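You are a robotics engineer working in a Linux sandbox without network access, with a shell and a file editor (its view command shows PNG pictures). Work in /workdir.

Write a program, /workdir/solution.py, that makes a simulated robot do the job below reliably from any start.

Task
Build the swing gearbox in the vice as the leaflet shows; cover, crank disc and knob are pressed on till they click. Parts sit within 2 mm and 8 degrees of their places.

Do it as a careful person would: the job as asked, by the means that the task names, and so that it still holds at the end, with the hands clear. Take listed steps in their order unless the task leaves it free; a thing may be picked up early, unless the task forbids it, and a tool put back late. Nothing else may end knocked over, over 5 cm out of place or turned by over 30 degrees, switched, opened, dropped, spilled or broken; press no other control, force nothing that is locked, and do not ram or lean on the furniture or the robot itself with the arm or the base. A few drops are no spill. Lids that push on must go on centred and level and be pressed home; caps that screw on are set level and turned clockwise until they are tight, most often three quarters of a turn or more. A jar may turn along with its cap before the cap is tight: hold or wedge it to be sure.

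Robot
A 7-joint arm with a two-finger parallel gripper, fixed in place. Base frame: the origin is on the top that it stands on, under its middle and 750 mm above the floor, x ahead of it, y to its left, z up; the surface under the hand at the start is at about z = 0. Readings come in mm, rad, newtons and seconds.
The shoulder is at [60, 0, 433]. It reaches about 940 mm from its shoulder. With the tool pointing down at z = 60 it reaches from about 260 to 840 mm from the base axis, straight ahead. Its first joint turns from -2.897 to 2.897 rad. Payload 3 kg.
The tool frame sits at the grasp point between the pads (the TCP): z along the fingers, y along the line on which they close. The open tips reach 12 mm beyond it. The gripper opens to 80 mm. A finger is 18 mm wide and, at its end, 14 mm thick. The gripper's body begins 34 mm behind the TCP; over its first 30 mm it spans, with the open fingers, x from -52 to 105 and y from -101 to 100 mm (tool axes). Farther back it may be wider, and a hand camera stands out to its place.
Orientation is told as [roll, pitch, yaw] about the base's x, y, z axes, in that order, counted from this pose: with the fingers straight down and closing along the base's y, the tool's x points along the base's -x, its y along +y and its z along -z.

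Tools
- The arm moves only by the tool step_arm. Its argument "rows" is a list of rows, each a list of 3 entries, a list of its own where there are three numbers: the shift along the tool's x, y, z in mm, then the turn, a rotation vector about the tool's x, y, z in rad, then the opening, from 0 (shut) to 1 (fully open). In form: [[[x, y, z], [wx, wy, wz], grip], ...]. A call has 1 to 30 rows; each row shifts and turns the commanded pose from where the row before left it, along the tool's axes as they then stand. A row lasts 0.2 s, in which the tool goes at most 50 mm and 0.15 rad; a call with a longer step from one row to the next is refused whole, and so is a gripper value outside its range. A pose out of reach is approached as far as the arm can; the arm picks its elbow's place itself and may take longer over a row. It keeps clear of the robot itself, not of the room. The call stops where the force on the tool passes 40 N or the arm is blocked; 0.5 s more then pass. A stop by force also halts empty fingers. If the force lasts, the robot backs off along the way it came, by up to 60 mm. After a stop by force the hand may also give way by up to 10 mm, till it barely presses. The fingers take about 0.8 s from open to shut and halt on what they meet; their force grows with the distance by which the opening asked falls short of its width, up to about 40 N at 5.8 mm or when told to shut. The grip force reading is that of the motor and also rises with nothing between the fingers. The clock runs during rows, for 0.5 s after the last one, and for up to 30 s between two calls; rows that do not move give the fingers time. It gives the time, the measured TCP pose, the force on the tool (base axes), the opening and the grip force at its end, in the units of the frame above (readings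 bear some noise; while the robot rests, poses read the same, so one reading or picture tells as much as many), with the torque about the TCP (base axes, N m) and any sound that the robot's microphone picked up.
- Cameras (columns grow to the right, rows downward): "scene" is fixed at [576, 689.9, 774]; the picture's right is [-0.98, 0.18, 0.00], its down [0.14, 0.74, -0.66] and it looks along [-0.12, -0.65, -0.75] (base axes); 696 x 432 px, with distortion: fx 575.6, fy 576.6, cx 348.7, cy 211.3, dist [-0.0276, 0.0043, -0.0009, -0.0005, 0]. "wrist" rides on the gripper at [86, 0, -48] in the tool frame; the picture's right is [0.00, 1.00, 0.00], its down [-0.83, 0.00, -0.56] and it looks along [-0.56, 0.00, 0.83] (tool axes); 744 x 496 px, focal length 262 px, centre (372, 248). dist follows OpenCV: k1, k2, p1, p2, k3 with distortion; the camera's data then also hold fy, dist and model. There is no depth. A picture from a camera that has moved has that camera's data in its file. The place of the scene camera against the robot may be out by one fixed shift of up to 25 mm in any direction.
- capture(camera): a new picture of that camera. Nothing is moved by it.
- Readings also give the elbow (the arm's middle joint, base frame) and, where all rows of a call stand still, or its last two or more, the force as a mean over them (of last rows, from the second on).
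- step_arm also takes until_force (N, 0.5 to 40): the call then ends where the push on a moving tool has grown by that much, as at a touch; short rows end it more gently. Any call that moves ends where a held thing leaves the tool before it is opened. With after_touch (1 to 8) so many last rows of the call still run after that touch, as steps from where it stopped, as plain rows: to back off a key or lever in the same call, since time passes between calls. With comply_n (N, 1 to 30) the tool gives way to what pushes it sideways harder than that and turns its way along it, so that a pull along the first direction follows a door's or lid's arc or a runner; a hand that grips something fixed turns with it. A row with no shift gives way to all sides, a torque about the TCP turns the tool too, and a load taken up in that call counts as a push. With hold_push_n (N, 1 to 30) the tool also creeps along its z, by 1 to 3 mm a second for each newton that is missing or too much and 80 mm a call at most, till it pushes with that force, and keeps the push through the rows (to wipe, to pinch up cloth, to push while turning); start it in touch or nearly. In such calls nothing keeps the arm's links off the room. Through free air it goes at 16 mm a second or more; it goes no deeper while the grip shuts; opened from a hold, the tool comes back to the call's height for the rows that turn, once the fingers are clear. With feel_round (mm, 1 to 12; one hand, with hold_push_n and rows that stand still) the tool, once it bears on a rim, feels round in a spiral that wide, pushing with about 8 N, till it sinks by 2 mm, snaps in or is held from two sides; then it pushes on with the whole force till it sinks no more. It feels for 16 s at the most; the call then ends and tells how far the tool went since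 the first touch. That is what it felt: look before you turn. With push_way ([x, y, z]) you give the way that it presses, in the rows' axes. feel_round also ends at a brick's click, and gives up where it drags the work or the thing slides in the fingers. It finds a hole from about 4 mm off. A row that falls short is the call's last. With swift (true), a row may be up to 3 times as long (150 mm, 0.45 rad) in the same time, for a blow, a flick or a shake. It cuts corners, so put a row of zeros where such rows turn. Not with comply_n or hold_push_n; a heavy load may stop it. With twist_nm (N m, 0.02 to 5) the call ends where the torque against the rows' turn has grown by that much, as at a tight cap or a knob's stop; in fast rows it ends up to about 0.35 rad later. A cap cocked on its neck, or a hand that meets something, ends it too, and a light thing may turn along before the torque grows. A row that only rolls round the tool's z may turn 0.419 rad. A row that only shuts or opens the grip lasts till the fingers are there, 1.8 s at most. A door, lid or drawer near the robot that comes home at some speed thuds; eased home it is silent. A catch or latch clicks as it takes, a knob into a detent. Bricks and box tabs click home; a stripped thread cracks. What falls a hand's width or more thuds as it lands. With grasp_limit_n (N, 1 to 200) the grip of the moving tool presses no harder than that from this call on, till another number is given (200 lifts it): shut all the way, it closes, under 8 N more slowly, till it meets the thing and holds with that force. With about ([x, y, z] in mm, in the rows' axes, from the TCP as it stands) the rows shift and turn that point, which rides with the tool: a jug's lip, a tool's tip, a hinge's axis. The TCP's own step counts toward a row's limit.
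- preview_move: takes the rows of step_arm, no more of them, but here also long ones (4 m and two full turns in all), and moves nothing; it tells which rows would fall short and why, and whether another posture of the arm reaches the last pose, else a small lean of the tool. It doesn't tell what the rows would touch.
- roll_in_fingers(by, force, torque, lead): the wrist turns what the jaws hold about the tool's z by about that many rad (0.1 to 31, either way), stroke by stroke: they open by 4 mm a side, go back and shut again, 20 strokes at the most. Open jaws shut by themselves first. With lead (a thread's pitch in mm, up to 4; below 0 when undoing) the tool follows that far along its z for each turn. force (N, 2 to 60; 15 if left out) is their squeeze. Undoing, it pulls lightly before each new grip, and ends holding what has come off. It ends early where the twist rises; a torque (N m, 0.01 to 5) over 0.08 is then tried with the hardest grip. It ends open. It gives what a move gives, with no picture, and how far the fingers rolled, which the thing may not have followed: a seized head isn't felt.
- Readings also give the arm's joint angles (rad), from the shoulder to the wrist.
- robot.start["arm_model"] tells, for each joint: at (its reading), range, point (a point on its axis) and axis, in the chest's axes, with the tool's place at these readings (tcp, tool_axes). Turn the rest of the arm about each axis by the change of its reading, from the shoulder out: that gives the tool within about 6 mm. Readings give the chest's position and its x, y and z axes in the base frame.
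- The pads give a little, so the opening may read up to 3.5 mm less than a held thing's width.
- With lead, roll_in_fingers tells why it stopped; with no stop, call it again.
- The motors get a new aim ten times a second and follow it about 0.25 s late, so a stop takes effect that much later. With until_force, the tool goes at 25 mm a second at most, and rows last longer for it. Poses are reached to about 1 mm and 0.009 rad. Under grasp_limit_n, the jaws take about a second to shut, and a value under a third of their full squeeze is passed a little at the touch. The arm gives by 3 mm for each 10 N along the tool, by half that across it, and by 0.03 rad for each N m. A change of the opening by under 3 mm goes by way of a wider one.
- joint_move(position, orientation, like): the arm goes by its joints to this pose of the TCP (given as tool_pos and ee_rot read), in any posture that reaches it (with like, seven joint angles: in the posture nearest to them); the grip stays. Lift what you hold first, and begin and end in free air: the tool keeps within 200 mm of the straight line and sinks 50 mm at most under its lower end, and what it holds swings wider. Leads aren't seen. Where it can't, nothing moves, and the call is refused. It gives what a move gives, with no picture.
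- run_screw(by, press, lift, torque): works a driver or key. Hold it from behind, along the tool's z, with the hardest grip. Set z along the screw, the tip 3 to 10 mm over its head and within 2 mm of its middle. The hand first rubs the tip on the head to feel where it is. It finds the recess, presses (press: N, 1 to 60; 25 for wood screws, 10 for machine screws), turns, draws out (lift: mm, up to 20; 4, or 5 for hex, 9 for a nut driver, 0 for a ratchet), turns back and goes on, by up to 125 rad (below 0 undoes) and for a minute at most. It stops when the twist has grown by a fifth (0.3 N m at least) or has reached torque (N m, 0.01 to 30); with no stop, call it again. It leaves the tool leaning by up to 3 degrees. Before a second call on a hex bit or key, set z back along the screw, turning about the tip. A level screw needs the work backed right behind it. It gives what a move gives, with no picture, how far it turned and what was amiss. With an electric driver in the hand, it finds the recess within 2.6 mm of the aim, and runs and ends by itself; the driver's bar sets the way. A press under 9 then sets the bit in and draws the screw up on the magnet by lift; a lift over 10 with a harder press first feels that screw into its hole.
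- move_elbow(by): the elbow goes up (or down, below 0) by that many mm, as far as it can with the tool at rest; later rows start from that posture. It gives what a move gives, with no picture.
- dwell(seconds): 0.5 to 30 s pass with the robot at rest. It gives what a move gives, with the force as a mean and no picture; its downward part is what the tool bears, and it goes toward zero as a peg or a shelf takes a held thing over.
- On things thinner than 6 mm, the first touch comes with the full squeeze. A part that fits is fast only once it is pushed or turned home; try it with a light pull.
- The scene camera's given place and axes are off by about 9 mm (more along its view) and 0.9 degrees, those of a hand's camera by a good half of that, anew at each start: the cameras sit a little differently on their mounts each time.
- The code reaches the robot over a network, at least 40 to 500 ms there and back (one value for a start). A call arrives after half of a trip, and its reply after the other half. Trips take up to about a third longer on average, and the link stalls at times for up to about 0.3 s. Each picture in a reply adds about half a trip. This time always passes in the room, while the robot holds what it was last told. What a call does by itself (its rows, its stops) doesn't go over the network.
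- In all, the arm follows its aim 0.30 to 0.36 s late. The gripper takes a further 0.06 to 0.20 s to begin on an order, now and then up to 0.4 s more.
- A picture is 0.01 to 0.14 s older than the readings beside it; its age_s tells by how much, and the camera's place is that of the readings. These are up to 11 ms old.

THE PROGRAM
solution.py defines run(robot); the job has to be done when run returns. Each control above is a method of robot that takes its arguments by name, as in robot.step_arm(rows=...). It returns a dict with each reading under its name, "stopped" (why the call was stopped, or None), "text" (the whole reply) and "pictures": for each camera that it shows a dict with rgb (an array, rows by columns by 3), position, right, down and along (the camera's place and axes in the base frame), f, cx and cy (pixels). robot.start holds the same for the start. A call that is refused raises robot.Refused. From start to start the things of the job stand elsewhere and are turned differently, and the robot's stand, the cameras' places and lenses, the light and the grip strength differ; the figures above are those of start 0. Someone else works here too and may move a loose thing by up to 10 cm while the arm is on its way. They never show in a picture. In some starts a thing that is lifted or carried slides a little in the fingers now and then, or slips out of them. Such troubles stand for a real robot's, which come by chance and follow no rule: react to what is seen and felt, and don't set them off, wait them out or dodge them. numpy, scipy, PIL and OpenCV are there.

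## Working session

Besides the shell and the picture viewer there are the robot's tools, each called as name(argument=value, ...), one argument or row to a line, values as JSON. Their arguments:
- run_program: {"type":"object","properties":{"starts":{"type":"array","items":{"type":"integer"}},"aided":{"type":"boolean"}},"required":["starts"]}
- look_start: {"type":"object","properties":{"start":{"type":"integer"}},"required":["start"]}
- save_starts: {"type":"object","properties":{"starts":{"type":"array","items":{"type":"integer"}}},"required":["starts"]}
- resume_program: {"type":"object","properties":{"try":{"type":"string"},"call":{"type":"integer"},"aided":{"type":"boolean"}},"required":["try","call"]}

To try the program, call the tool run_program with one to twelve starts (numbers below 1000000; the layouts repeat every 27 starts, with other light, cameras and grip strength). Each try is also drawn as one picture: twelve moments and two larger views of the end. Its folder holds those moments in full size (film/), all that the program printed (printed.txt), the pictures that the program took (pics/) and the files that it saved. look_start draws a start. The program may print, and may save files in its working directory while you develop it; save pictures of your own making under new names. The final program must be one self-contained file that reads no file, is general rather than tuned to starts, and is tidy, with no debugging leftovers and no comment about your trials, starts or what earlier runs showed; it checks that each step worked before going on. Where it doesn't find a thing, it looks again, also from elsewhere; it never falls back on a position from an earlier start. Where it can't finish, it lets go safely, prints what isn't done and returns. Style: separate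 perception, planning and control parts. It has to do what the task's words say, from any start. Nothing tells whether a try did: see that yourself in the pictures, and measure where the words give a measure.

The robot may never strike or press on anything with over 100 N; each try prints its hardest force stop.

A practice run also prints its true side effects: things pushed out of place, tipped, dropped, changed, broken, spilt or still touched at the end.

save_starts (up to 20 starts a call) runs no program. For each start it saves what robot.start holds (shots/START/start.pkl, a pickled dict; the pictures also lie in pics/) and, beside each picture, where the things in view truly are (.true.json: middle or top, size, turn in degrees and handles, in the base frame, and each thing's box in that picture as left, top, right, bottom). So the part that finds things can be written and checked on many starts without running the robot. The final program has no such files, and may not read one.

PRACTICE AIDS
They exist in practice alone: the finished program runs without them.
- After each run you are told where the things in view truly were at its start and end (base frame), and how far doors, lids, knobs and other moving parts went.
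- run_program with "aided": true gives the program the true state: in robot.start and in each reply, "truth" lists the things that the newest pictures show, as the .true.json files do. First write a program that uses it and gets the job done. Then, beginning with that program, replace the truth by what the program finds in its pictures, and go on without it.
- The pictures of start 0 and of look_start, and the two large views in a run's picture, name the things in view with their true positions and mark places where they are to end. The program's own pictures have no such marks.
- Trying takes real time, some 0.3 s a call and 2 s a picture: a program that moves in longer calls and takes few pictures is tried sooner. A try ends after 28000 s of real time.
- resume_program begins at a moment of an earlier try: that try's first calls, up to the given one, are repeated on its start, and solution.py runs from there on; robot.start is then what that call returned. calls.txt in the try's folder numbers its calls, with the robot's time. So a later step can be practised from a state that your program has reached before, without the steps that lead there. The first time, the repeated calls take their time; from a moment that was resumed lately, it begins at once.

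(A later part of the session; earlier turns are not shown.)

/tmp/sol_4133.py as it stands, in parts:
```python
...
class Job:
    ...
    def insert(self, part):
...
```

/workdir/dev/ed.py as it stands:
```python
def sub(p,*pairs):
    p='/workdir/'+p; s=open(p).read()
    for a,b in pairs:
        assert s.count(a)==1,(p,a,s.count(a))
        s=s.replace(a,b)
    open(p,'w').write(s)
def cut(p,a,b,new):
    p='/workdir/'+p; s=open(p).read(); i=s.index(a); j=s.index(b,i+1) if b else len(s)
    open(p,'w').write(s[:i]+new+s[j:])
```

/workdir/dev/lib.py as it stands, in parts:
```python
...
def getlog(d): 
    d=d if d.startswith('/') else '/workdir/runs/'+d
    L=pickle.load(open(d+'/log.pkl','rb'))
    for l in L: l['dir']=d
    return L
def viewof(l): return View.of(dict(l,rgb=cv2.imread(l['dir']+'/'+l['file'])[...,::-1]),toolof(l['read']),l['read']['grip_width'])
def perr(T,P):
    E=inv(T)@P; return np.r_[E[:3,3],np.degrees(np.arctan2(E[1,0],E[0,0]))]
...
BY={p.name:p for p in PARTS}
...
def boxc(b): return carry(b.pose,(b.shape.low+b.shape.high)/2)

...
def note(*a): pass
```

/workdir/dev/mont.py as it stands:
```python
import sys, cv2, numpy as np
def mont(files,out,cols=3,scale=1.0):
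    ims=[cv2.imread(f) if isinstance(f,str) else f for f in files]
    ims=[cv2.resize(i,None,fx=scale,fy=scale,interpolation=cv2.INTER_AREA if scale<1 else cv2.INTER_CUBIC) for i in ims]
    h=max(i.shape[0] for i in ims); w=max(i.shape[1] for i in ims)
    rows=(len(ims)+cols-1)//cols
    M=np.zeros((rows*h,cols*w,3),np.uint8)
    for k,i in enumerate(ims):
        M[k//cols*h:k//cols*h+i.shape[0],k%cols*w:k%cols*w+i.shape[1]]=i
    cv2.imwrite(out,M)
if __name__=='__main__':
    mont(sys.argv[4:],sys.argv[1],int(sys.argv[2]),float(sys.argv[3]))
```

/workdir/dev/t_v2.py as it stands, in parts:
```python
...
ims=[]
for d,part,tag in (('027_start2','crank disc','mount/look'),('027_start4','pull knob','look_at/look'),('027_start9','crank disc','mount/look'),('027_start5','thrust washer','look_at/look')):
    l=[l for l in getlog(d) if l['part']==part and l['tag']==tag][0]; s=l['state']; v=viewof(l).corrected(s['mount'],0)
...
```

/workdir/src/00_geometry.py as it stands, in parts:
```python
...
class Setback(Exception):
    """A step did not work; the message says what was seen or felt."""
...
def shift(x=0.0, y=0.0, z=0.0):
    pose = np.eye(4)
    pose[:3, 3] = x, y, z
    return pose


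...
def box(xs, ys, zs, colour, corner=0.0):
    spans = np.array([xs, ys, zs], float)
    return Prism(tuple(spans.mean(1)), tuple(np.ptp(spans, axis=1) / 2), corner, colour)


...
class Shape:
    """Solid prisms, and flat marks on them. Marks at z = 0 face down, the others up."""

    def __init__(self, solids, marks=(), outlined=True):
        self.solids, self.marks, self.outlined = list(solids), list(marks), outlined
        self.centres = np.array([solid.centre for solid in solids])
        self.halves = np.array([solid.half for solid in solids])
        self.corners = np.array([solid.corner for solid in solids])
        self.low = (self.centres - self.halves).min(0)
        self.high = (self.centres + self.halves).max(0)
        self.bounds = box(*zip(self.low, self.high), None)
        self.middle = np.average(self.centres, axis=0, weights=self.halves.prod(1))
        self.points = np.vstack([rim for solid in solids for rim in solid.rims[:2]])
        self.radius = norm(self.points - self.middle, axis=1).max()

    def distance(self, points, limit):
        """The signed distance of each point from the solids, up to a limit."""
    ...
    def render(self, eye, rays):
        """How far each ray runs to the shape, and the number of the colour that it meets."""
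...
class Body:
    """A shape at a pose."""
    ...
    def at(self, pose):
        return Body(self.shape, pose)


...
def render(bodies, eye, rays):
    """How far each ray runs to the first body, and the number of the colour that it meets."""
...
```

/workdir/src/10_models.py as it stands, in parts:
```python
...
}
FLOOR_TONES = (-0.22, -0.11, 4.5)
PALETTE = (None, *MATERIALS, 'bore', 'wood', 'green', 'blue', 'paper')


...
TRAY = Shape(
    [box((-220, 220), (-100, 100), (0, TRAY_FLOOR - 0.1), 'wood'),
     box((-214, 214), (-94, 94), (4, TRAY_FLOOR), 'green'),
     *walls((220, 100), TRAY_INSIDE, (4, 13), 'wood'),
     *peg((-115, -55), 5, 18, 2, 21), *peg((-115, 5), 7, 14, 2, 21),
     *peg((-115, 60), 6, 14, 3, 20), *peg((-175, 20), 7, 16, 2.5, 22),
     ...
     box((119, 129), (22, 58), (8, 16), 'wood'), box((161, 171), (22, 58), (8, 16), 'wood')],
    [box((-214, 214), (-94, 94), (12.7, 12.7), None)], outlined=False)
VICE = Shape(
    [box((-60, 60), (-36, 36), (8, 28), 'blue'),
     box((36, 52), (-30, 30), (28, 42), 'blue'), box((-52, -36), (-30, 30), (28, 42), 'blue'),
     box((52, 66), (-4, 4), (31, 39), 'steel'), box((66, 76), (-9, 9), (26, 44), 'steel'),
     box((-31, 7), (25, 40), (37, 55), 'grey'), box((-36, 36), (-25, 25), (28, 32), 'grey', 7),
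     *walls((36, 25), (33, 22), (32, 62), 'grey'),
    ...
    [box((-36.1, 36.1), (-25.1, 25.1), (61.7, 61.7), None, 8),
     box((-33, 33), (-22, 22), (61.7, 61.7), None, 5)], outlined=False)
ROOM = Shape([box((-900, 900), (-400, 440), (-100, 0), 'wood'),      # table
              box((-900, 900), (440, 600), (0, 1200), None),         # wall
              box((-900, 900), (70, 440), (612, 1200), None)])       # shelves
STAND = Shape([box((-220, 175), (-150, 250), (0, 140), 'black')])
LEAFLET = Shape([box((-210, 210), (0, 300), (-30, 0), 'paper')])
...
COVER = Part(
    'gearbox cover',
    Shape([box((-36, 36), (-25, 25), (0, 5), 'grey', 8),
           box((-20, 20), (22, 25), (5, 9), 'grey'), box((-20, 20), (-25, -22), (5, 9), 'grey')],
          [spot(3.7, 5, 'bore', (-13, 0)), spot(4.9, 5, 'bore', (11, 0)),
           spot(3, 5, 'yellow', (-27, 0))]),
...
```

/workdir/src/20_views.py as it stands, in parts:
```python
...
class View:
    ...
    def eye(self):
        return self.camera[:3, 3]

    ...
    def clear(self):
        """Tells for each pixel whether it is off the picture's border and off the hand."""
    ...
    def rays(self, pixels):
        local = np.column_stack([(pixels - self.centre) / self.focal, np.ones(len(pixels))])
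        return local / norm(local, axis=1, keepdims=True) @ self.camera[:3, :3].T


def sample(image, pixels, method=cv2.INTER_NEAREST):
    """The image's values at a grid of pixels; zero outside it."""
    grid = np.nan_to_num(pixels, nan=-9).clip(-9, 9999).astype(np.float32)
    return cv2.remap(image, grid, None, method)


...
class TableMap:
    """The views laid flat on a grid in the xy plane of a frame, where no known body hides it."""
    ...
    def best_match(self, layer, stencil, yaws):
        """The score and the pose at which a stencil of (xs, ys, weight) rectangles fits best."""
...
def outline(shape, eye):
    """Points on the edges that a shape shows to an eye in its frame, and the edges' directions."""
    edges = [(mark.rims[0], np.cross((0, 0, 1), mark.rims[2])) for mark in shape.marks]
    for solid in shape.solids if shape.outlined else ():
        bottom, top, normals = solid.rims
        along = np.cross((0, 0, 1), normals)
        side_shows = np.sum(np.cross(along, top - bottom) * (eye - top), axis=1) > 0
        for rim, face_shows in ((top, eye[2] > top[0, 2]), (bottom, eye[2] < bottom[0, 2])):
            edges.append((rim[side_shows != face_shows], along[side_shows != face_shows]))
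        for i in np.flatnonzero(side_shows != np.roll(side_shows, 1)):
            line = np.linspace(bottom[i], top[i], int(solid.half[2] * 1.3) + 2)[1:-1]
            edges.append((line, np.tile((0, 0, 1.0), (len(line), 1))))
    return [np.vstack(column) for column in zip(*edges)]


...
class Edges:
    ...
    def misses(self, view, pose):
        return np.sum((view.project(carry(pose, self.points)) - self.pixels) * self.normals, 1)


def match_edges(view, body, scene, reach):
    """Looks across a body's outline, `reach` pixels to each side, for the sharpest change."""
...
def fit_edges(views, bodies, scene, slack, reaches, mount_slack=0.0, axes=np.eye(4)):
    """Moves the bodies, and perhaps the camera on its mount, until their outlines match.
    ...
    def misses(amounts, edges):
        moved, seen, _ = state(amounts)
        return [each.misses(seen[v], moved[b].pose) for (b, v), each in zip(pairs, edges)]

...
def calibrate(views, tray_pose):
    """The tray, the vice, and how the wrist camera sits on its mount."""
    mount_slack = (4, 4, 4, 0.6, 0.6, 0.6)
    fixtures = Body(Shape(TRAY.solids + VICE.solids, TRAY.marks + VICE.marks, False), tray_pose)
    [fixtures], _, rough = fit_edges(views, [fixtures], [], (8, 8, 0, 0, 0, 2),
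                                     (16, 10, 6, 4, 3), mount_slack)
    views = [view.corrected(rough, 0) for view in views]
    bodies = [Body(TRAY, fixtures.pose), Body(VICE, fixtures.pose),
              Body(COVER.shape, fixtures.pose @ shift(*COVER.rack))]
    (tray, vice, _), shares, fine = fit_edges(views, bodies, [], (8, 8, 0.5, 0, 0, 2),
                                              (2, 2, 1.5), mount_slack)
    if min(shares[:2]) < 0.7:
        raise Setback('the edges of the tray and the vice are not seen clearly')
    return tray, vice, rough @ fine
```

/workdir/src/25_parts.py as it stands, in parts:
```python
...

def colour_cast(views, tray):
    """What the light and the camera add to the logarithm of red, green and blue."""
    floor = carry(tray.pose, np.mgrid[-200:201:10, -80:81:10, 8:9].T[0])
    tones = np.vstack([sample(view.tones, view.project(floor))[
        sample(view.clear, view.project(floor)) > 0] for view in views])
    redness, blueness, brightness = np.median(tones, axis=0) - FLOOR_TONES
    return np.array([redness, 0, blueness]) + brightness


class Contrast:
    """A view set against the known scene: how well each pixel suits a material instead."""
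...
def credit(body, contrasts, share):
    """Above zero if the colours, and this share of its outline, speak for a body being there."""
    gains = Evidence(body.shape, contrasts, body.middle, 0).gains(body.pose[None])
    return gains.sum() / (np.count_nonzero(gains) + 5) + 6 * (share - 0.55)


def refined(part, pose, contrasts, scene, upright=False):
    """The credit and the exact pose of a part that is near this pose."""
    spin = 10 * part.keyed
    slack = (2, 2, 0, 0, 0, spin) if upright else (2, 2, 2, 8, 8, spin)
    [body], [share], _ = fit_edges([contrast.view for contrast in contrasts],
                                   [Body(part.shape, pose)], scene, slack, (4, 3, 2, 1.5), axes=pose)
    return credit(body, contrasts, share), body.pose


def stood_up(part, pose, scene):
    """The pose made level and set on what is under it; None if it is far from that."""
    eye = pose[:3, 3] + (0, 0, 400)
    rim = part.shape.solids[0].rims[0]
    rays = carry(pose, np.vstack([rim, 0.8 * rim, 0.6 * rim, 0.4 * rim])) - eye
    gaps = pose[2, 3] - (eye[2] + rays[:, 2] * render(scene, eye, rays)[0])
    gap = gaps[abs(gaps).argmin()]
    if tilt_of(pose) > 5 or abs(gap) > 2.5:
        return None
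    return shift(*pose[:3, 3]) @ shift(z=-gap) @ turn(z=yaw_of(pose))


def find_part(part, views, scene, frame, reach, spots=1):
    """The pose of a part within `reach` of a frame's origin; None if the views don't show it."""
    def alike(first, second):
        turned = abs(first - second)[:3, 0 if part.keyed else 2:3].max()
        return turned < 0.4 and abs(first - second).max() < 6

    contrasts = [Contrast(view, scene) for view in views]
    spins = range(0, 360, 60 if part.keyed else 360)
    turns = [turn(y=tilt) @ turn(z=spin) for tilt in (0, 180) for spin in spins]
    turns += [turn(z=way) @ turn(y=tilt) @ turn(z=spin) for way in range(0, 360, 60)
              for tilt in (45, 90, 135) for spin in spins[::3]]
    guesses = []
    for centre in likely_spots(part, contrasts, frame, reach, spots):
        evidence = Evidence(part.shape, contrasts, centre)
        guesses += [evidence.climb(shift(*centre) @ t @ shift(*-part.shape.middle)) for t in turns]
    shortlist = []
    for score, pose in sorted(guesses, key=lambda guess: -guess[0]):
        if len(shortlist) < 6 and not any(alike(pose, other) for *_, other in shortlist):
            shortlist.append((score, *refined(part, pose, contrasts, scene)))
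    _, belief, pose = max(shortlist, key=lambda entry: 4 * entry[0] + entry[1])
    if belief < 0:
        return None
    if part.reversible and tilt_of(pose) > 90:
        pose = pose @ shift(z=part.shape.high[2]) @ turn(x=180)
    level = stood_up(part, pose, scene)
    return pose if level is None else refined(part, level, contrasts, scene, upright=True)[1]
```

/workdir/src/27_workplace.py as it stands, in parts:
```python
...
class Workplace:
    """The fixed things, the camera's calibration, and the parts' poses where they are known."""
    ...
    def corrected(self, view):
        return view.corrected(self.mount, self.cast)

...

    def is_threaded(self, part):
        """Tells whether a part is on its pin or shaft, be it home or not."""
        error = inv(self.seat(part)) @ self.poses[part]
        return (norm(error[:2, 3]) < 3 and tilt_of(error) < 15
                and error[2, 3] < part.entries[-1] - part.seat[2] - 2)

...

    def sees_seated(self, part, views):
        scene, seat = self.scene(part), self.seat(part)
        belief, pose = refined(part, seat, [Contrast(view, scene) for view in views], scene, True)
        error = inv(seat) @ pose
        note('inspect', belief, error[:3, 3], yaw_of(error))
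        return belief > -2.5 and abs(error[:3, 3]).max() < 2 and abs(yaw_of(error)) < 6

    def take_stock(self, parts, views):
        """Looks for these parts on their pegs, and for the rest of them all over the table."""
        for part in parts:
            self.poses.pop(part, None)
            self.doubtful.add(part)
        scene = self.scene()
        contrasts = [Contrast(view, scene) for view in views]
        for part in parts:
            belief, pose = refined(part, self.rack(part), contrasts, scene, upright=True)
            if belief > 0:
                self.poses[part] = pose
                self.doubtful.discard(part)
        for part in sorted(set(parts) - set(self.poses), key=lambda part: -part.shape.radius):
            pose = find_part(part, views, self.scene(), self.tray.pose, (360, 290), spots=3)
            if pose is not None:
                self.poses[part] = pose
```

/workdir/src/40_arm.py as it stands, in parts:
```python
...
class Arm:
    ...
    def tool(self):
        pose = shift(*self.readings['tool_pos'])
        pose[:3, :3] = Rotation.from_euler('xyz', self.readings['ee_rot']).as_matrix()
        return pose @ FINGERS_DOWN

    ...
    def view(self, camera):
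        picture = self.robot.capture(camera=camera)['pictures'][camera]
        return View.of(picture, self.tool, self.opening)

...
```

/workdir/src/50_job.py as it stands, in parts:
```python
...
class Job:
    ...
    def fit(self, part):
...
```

View /workdir/v/a.png

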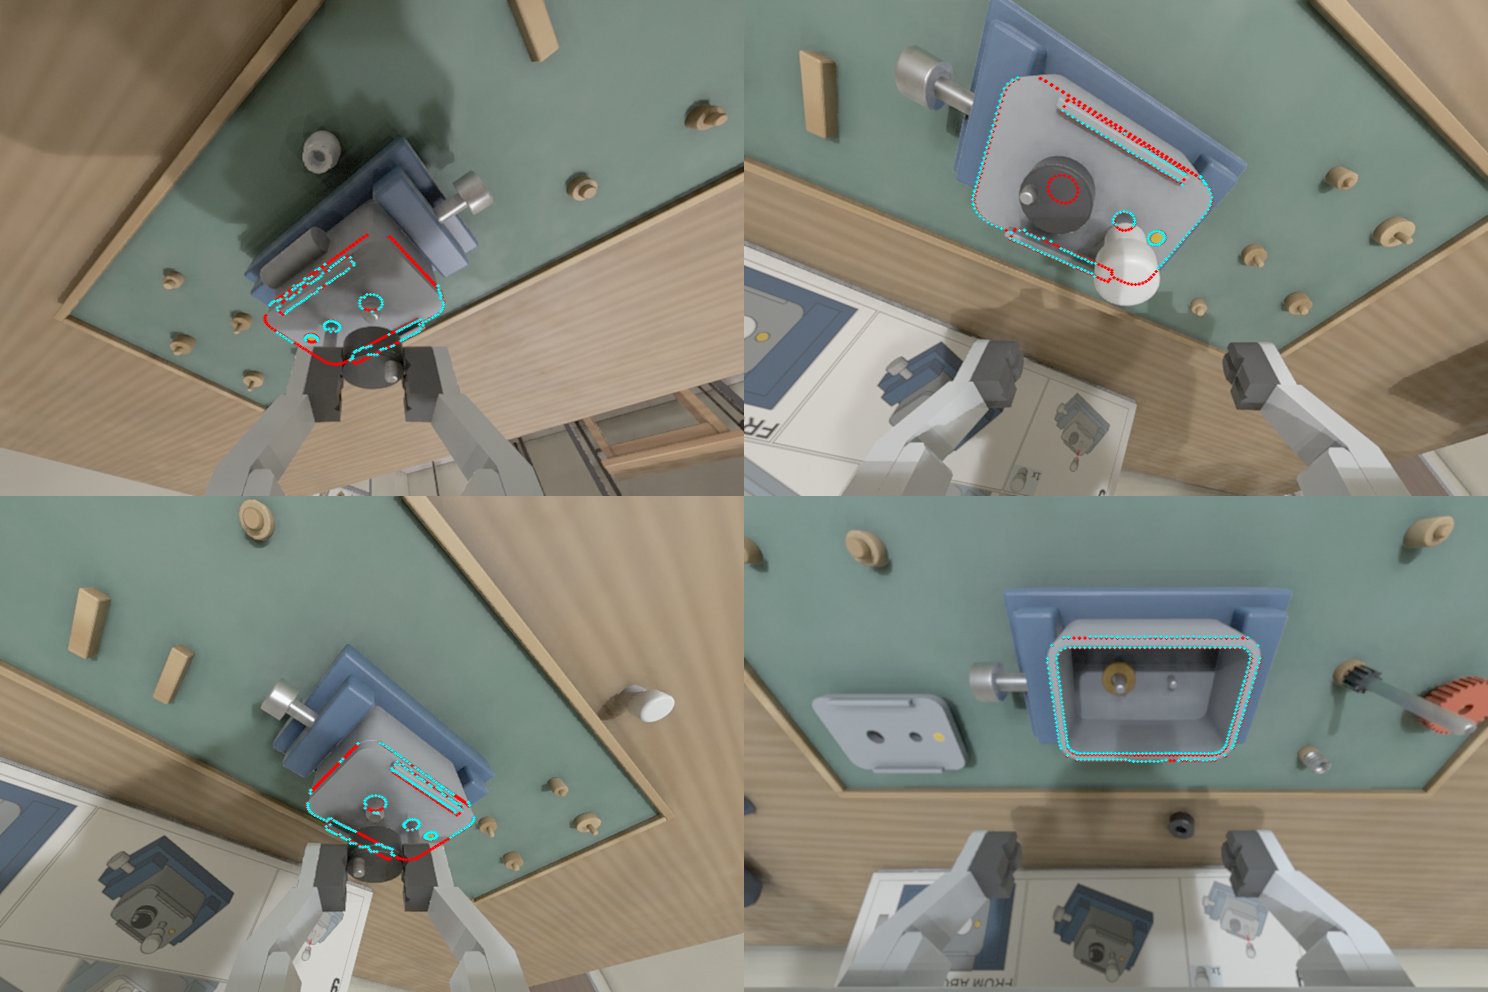

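```bash
cd /workdir; cat > dev/t_base.py <<'E'
from lib import *
D=[]
for d in ('027_start1','027_start2','027_start4','027_start5','020_start14'):
    for l in [l for l in getlog(d) if l['tag'] in('mount/look','look_at/look','insert/look','inspect/look_at/look')][::2]:
        s=l['state']; v=viewof(l).corrected(s['mount'],0); D.append((v,s))
def res(x,reach,E=None):
    S=Shape([box((-x[0],x[1]),(-x[2],x[3]),(x[4],x[5]),'blue')]); out=[]
    for v,s in D:
        sc=[Body(Shape(VICE.solids[1:]),s['vice']),Body(COVER.shape,s['vice']@shift(0,0,62))]
        out.append(match_edges(v,Body(S,s['vice']),sc,reach))
    return out
x=np.array([60,60,36,36,8,28.])
for reach in (4,2,2):
    E=res(x,reach); x0=x.copy()
    def f(x):
        lo0,hi0=np.array([-x0[0],-x0[2],x0[4]]),x0[[1,3,5]]; lo,hi=np.array([-x[0],-x[2],x[4]]),x[[1,3,5]]
        return np.concatenate([replace(e,points=lo+(e.points-lo0)/(hi0-lo0)*(hi-lo)).misses(v,s['vice']) for e,(v,s) in zip(E,D)])
    x=least_squares(f,x,loss='cauchy',f_scale=.5).x; print(x,np.mean(abs(f(x))<.8),len(f(x))/sum(e.sought for e in E))
E
python dev/t_base.py
```

```text
[59.5  59.42 35.53 35.8  10.35 27.31] 0.6616702355460385 0.9550102249488752
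[59.49 59.43 35.57 35.84 10.52 27.09] 0.740716505807296 0.9677061896469843
[59.5  59.46 35.6  35.86 10.58 27.03] 0.7456839309428951 0.9711429953248428
```

```bash
cd /workdir; python - <<'E'
import sys; sys.path.insert(0,'dev')
from ed import *
sub('src/00_geometry.py',('''    """Solid prisms, and flat marks on them. Marks at z = 0 face down, the others up."""

    def __init__(self, solids, marks=(), outlined=True):
        self.solids, self.marks, self.outlined = list(solids), list(marks), outlined
''','''    """Solid prisms, and flat marks on them. Marks at z = 0 face down, the others up.

    `outlined` limits the solids whose edges are looked for in pictures to so many first ones.
    """

    def __init__(self, solids, marks=(), outlined=None):
        self.solids, self.marks, self.outlined = list(solids), list(marks), solids[:outlined]
'''))
sub('src/10_models.py',("(12.7, 12.7), None)], outlined=False)","(12.7, 12.7), None)], outlined=0)"),("None, 5)], outlined=False)","None, 5)], outlined=1)"),
("box((-60, 60), (-36, 36), (8, 28), 'blue')","box((-59.5, 59.5), (-35.7, 35.7), (10, 27.2), 'blue')"))
sub('src/20_views.py',("in shape.solids if shape.outlined else ():","in shape.outlined:"),("VICE.marks, False)","VICE.marks, 0)"))
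E
cat > dev/t_vice.py <<'E'
from lib import *
for d in sys.argv[1:]:
    L=getlog(d); print(d); out=[]
    for i,l in enumerate(L):
        if l['tag']!='mount/look' or L[i-1]['tag']=='mount/look': continue
        s=l['state']; v=viewof(l).corrected(s['mount'],s['cast'])
        scene=[Body(BY[k].shape,s['vice']@shift(*BY[k].seat)) for k in s['fitted']]+[Body(BY[s['part']].shape,v.tool@s['held'])]
        F=[fit_edges([v],[Body(VICE,s['vice']@shift(*o))],scene,(3,3,0,0,0,2),(3,2,1.5)) for o in itertools.product((0,-3,3),repeat=2)]
        [b],[sh],_=max(F,key=lambda f:f[1][0]); other=max([f[1][0] for f in F if abs(f[0][0].pose-b.pose).max()>1]+[0])
        far=fit_edges([v],[Body(VICE,s['vice']@shift(15,0))],scene,(3,3,0,0,0,2),(3,2,1.5))[1][0]
        print('  %-14s'%l['part'],perr(s['vice'],b.pose)[[0,1,3]],'%.2f other %.2f far %.2f'%(sh,other,far))
E
python dev/t_vice.py 027_start{1,2,5,9}
```

```text
027_start1
  thrust washer  [-0.01  0.38  0.  ] 0.89 other 0.64 far 0.42
  crank gear     [0.02 0.09 0.11] 0.88 other 0.74 far 0.58
  clutch shaft   [-0.1   0.17 -0.2 ] 0.95 other 0.77 far 0.51
  worm wheel     [ 0.14 -0.   -0.09] 0.94 other 0.69 far 0.54
  clutch spring  [-0.14  0.    0.08] 0.94 other 0.72 far 0.55
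  gearbox cover  [-0.12  0.15 -0.33] 0.84 other 0.70 far 0.53
  crank disc     [ 0.03 -0.08 -0.1 ] 0.90 other 0.82 far 0.33
027_start2
  thrust washer  [ 0.45 -0.48 -0.07] 0.82 other 0.62 far 0.45
  crank gear     [ 0.8  -0.2   0.08] 0.84 other 0.66 far 0.42
  clutch shaft   [-0.21  0.06 -0.13] 0.94 other 0.76 far 0.51
  worm wheel     [-0.4   0.15 -0.36] 0.78 other 0.60 far 0.41
  clutch spring  [-0.26 -0.12 -0.  ] 0.81 other 0.63 far 0.46
  gearbox cover  [-0.56  0.13 -0.22] 0.86 other 0.73 far 0.43
  crank disc     [-2.22 -2.51 -0.11] 0.73 other 0.70 far 0.25
  crank disc     [-0.89  0.18 -0.23] 0.74 other 0.65 far 0.33
  crank disc     [-0.99  0.4  -0.39] 0.78 other 0.60 far 0.29
  crank disc     [-1.29  4.48  0.1 ] 0.77 other 0.72 far 0.35
027_start5
  thrust washer  [0.34 0.31 0.03] 0.90 other 0.59 far 0.40
  crank gear     [ 0.18  0.22 -0.06] 0.79 other 0.58 far 0.33
  clutch shaft   [ 0.32 -0.19  0.12] 0.80 other 0.66 far 0.41
  worm wheel     [ 0.17  0.14 -0.07] 0.78 other 0.59 far 0.33
  clutch spring  [-0.24  0.35 -0.4 ] 0.82 other 0.67 far 0.61
  gearbox cover  [0.16 0.06 0.25] 0.80 other 0.68 far 0.44
027_start9
  thrust washer  [-0.03  0.35  0.01] 0.95 other 0.63 far 0.43
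  crank gear     [ 0.04 -0.4  -0.07] 0.90 other 0.72 far 0.41
  clutch shaft   [-0.1   0.05 -0.01] 0.92 other 0.75 far 0.49
  worm wheel     [ 0.04 -0.15 -0.09] 0.90 other 0.75 far 0.52
  clutch spring  [-0.27  0.31  0.03] 0.87 other 0.66 far 0.49
  gearbox cover  [-0.26 -0.22 -0.03] 0.80 other 0.64 far 0.49
  crank disc     [ 0.15 -0.01 -0.05] 0.80 other 0.77 far 0.36
```

```bash
cd /workdir; python - <<'E'
import sys; sys.path.insert(0,'dev')
from ed import *
cut('src/25_parts.py',"def refined(","def stood_up",'''def refined(part, pose, contrasts, scene, shifts=(2, 2, 2), tilt=0):
    """The credit and the exact pose of a part that is about so much shift and tilt from a pose."""
    slack = (*shifts, tilt, tilt, 10 * part.keyed)
    [body], [share], _ = fit_edges([contrast.view for contrast in contrasts],
                                   [Body(part.shape, pose)], scene, slack, (4, 3, 2, 1.5), axes=pose)
    return credit(body, contrasts, share), body.pose


def is_still_there(body, view, scene):
    """Tells whether one view shows a body where it should be, as far as one view can."""
    across = np.eye(4)
    across[:3, :3] = Rotation.align_vectors([body.middle - view.eye], [(0, 0, 1)])[0].as_matrix()
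    [found], [share], _ = fit_edges([view], [body], scene, (2, 2, 0, 0, 0, 0), (4, 3, 2), axes=across)
    note('pregrasp', credit(found, [Contrast(view, scene)], share), norm(found.middle - body.middle))
    return (norm(found.middle - body.middle) < 2
            and credit(found, [Contrast(view, scene)], share) > PLAUSIBLE)


def sag_of(body, view, scene):
    """How far a held body hangs under the pose that it should have."""
    fits = [fit_edges([view], [body.at(shift(z=-drop) @ body.pose)], scene, (0, 0, 2, 0, 0, 0), (3, 2, 1.5))
            for drop in range(0, 14, 2)]
    contrasts = [Contrast(view, scene)]
    found = [(credit(each, contrasts, share), (body.pose - each.pose)[2, 3]) for [each], [share], _ in fits]
    note('sags', np.round(found, 1).tolist())
    return max(found, key=lambda entry: entry[0] + 0.5 * (abs(entry[1]) < 1.5))[1]


''')
sub('src/25_parts.py',("refined(part, pose, contrasts, scene)))","refined(part, pose, contrasts, scene, tilt=8)))"),
("refined(part, level, contrasts, scene, upright=True)","refined(part, level, contrasts, scene, (2, 2, 0))"),
('''def colour_cast''','''PLAUSIBLE = -2.7    # the least credit for a part that is seen where it is expected


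def colour_cast'''))
sub('src/27_workplace.py',("contrasts, scene, upright=True)","contrasts, scene, (2, 2, 0))"),("for view in views], scene, True)","for view in views], scene)"),("belief > -2.5","belief > PLAUSIBLE"))
cut('src/27_workplace.py',"    def is_threaded","    def sees_seated",'''    def sees_vice(self, view, hiders):
        """Tells whether a view is blue where the vice's base and jaws should be."""
        pixels = np.mgrid[:view.clear.shape[1]:6, :view.clear.shape[0]:6].T
        _, colours = render([*hiders, *self.scene()], view.eye, view.rays(pixels.reshape(-1, 2)))
        expected = (colours == PALETTE.index('blue')) & (sample(view.clear, pixels).ravel() > 0)
        blue = sample(view.tones, pixels)[..., 1].ravel() > VICE_BLUENESS
        note('blue', np.sum(blue & expected) / (expected.sum() + 1), expected.sum())
        return np.sum(blue & expected) >= 0.5 * expected.sum() - 10

    def find_vice(self, views):
        """Looks for the vice all over the tray."""
        table = TableMap(views, self.tray.pose @ shift(z=30), (260, 160))
        stencil = [((-60, 60), (-36, 36), 1), ((-36, 36), (-25, 25), 0)]
        score, pose = table.best_match(table.share(table.blueness > VICE_BLUENESS), stencil, range(-42, 43, 6))
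        note('find vice', score)
        if score < 0.3:
            raise Setback('the vice is not seen')
        [self.vice], _, _ = fit_edges(views, [self.vice.at(pose @ shift(z=self.vice.pose[2, 3] - pose[2, 3]))],
                                      [], (8, 8, 0, 0, 0, 4), (8, 5, 3))
        self.follow_vice(views)

    def follow_vice(self, views, hiders=()):
        """Follows small shifts of the vice, which stands loose on the tray."""
        scene = [body for body in (*hiders, *self.scene()) if body is not self.vice]
        fits = []
        for offset in itertools.product((0, -3, 3), repeat=2):
            start = self.vice.at(self.vice.pose @ shift(*offset))
            [found], [share], _ = fit_edges(views, [start], scene, (3, 3, 0, 0, 0, 2), (3, 2, 1.5))
            fits.append((share + 0.08 * (offset == (0, 0)), found))
        share, found = max(fits, key=lambda fit: fit[0])
        moved = norm(found.points - self.vice.points, axis=1).mean()
        note('vice', share, (inv(self.vice.pose) @ found.pose)[:3, 3], moved)
        if share > 0.7 and moved > (1.5 if COVER in self.fitted else 1.0) / np.sqrt(len(views)):
            self.vice = found

''')
sub('src/10_models.py',("FLOOR_TONES = (-0.22, -0.11, 4.5)\n","FLOOR_TONES = (-0.22, -0.11, 4.5)\nVICE_BLUENESS = 0.1\n"))
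E
cat > dev/t_sag.py <<'E'
from lib import *
import lib
def work(d):
    L=getlog(d); out=d+'\n'
    for i,l in enumerate(L):
        if l['tag']!='mount/look' or L[i-1]['tag']=='mount/look': continue
        s=l['state']; v=viewof(l).corrected(s['mount'],s['cast']); pl=place_of(s); N=[]; lib.note=lambda *a:N.append(a)
        b=Body(BY[s['part']].shape,v.tool@s['held']); t=l['truth'].get(s['part'])
        g=sag_of(b,v,pl.scene()); pl.sees_vice(v,[b]); best=max(N[0][1])
        out+='  %-14s true %.1f est %.1f  cr %.1f other %s blue %.2f %d\n'%(s['part'],boxc(b)[2]-t['centre'][2] if t else 0,g,best[0],max([x for x in N[0][1] if abs(x[1]-g)>1.2]+[[-9,0]]),*N[1][1:])
    return out
if __name__=='__main__':
    from multiprocessing import Pool
    for o in Pool(2).imap(work,sys.argv[1:]): print(o,end='')
E
cat >> dev/lib.py <<'E'
def place_of(s):
    pl=Workplace.__new__(Workplace)
    pl.tray,pl.vice,pl.mount,pl.cast=Body(TRAY,s['tray']),Body(VICE,s['vice']),s['mount'],s['cast']
    pl.obstacles=[Body(ROOM,s['tray']),Body(STAND,np.eye(4)),Body(LEAFLET,s['leaflet'])]
    pl.poses={BY[k]:v for k,v in s['poses'].items()}; pl.doubtful=set(BY[k] for k in s.get('doubtful',())); pl.fitted=[BY[k] for k in s['fitted']]
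    return pl
E
export OMP_NUM_THREADS=1 OPENBLAS_NUM_THREADS=1; time python dev/t_sag.py 027_start{0,1,2,4,5,9}
```

```text
027_start0
  thrust washer  true 0.3 est 0.5  cr 2.2 other [-1.3, 3.9] blue 0.96 323
  crank gear     true 0.4 est 0.5  cr -0.6 other [-0.6, 2.2] blue 0.92 223
  clutch shaft   true -0.1 est 0.4  cr 1.5 other [0.8, 3.2] blue 0.98 222
  worm wheel     true 0.2 est 0.2  cr 1.0 other [-2.2, 5.0] blue 0.98 266
  clutch spring  true -0.2 est 0.1  cr 0.6 other [-0.2, 2.4] blue 0.92 212
  gearbox cover  true 0.3 est 0.5  cr 0.5 other [-1.3, 3.8] blue 0.96 200
  crank disc     true -0.9 est -0.9  cr 2.2 other [-0.8, 2.0] blue 0.94 253
  pull knob      true -0.5 est 0.1  cr 2.0 other [0.2, 9.0] blue 0.98 232
027_start1
  thrust washer  true 0.0 est -0.7  cr 0.9 other [-0.7, 2.0] blue 0.96 378
  crank gear     true 0.3 est -0.5  cr -0.3 other [-0.3, 1.7] blue 0.88 240
  clutch shaft   true -0.0 est 0.3  cr 0.5 other [0.5, 1.6] blue 0.92 198
  worm wheel     true 0.7 est -0.6  cr 1.5 other [-2.4, 5.9] blue 0.88 228
  clutch spring  true -0.3 est -0.4  cr 1.1 other [0.7, 2.2] blue 0.89 246
  gearbox cover  true 0.6 est -0.1  cr 0.8 other [-1.9, 3.6] blue 0.91 266
  crank disc     true 0.1 est -0.1  cr 1.7 other [-0.5, 1.7] blue 0.96 300
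027_start2
  thrust washer  true -0.0 est -0.6  cr 2.4 other [-1.6, 2.1] blue 0.89 341
  crank gear     true -1.2 est -0.8  cr 0.4 other [-0.4, 1.8] blue 0.90 237
  clutch shaft   true -0.3 est 0.7  cr 0.4 other [0.1, 3.2] blue 0.99 286
  worm wheel     true 0.1 est -0.0  cr 0.3 other [-2.1, 4.1] blue 0.98 339
  clutch spring  true -0.8 est 0.3  cr 1.0 other [-0.3, 2.5] blue 0.89 272
  gearbox cover  true -0.5 est -0.4  cr 0.1 other [-1.5, 1.7] blue 0.89 272
  crank disc     true -0.4 est -0.5  cr 2.9 other [-0.7, 1.3] blue 0.81 264
  crank disc     true -1.0 est -0.7  cr 2.7 other [-0.7, 1.7] blue 0.95 321
  crank disc     true -0.3 est -0.7  cr 0.9 other [-0.3, 1.0] blue 0.95 326
  crank disc     true -1.2 est -1.3  cr 0.9 other [-0.4, 3.8] blue 0.95 327
027_start4
  thrust washer  true -0.1 est 0.2  cr 1.2 other [-1.2, 2.7] blue 0.98 375
  crank gear     true -0.9 est -0.2  cr -0.6 other [-0.6, 1.4] blue 0.96 263
  clutch shaft   true -0.4 est -0.5  cr 1.5 other [1.5, 2.7] blue 0.87 197
  worm wheel     true 0.1 est -0.5  cr 1.6 other [-2.4, 4.9] blue 0.98 289
  clutch spring  true -0.1 est 0.3  cr 1.7 other [0.4, 4.2] blue 0.96 267
  gearbox cover  true 0.8 est 0.3  cr 0.0 other [-2.2, 7.6] blue 0.89 252
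  crank disc     true -0.2 est -0.4  cr 2.3 other [-0.2, 1.4] blue 0.98 337
  pull knob      true -0.9 est 0.3  cr 1.1 other [0.4, 2.2] blue 1.00 271
027_start5
  thrust washer  true -0.4 est -1.5  cr 2.4 other [-1.6, 1.3] blue 0.97 372
  crank gear     true 3.2 est 2.1  cr -0.1 other [-0.2, 5.2] blue 0.98 253
  clutch shaft   true -0.6 est 0.1  cr -1.3 other [-1.4, 2.7] blue 0.99 254
  worm wheel     true 0.3 est -0.3  cr -0.0 other [-2.2, 3.6] blue 0.98 298
  clutch spring  true 0.2 est 2.5  cr 1.5 other [0.4, 6.2] blue 0.87 227
  gearbox cover  true 0.8 est -0.5  cr 1.6 other [-1.3, 1.1] blue 0.89 253
027_start9
  thrust washer  true -1.1 est -0.8  cr 1.2 other [-1.3, 1.9] blue 0.97 374
  crank gear     true -0.3 est -0.4  cr 0.9 other [0.7, 1.7] blue 0.94 225
  clutch shaft   true -0.6 est 0.8  cr 2.0 other [1.4, 2.3] blue 0.97 260
  worm wheel     true -0.1 est -0.3  cr 0.8 other [-2.1, 1.7] blue 0.88 232
  clutch spring  true -0.4 est -0.5  cr -0.3 other [-0.3, 1.8] blue 0.97 292
  gearbox cover  true 0.8 est 1.0  cr 1.1 other [-1.2, 3.1] blue 0.89 246
  crank disc     true -0.1 est 0.1  cr 2.0 other [-0.1, 1.7] blue 0.96 296
real	0m5.366s
user	0m9.472s
sys	0m0.369s
```

```bash
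cd /workdir; ls; ls src dev runs | head -150; wc src/*; cat mk.sh
```

```text
dev
mk.sh
pics
runs
shots
solution.py
src
start0
v
dev:
ba0.pkl
ba0.py
ba1.pkl
ba1.py
ba2.py
col.pkl
collect.py
crop.py
e1.py
ed.py
fk.py
g.py
hand0.py
layouts.py
lib.py
mont.py
ov.py
ov1.py
ov2.py
pose_disc.pkl
pose_gear.pkl
pose_knob.pkl
resume.py
spy.py
t1.py
t_base.py
t_cal.py
t_col.py
t_dims.py
t_find.py
t_in.py
t_insp.py
t_obs.py
t_plan.py
t_pose.py
t_r.py
t_rack.py
t_ref.py
t_sag.py
t_slip.py
t_tray.py
t_true.py
t_v2.py
t_vice.py
t_view.py
true.pkl
xlib.py

runs:
003_start25
004_start4
005_start16
006_start16
007_start11
007_start12
007_start16
007_start25
008_start0
009_start0
010_start0
011_start0
012_start0
013_start0
014_start0
015_start0
016_start1
016_start19
016_start2
016_start9
017_start10
017_start11
017_start13
017_start14
017_start19
017_start20
017_start21
017_start22
017_start25
017_start4
017_start5
017_start8
018_start0
018_start14
019_start0
019_start14
020_start0
020_start1
020_start14
020_start2
021_start14
022_start14
023_start14
024_start14
025_start14
026_start1
027_start0
027_start1
027_start2
027_start4
027_start5
027_start9
028_start0

src:
00_geometry.py
10_models.py
20_views.py
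25_parts.py
27_workplace.py
30_motion.py
35_grasps.py
40_arm.py
50_job.py
  223  1077  9010 src/00_geometry.py
  174  1160  8451 src/10_models.py
  256  1408 12405 src/20_views.py
  185  1200  9700 src/25_parts.py
   90   522  4639 src/27_workplace.py
  218  1366 11045 src/30_motion.py
  152   984  7365 src/35_grasps.py
   85   347  3599 src/40_arm.py
  305  1238 12969 src/50_job.py
 1688  9302 79183 total
cd /workdir; cat src/*.py dev/spy.py $1 > solution.py
```

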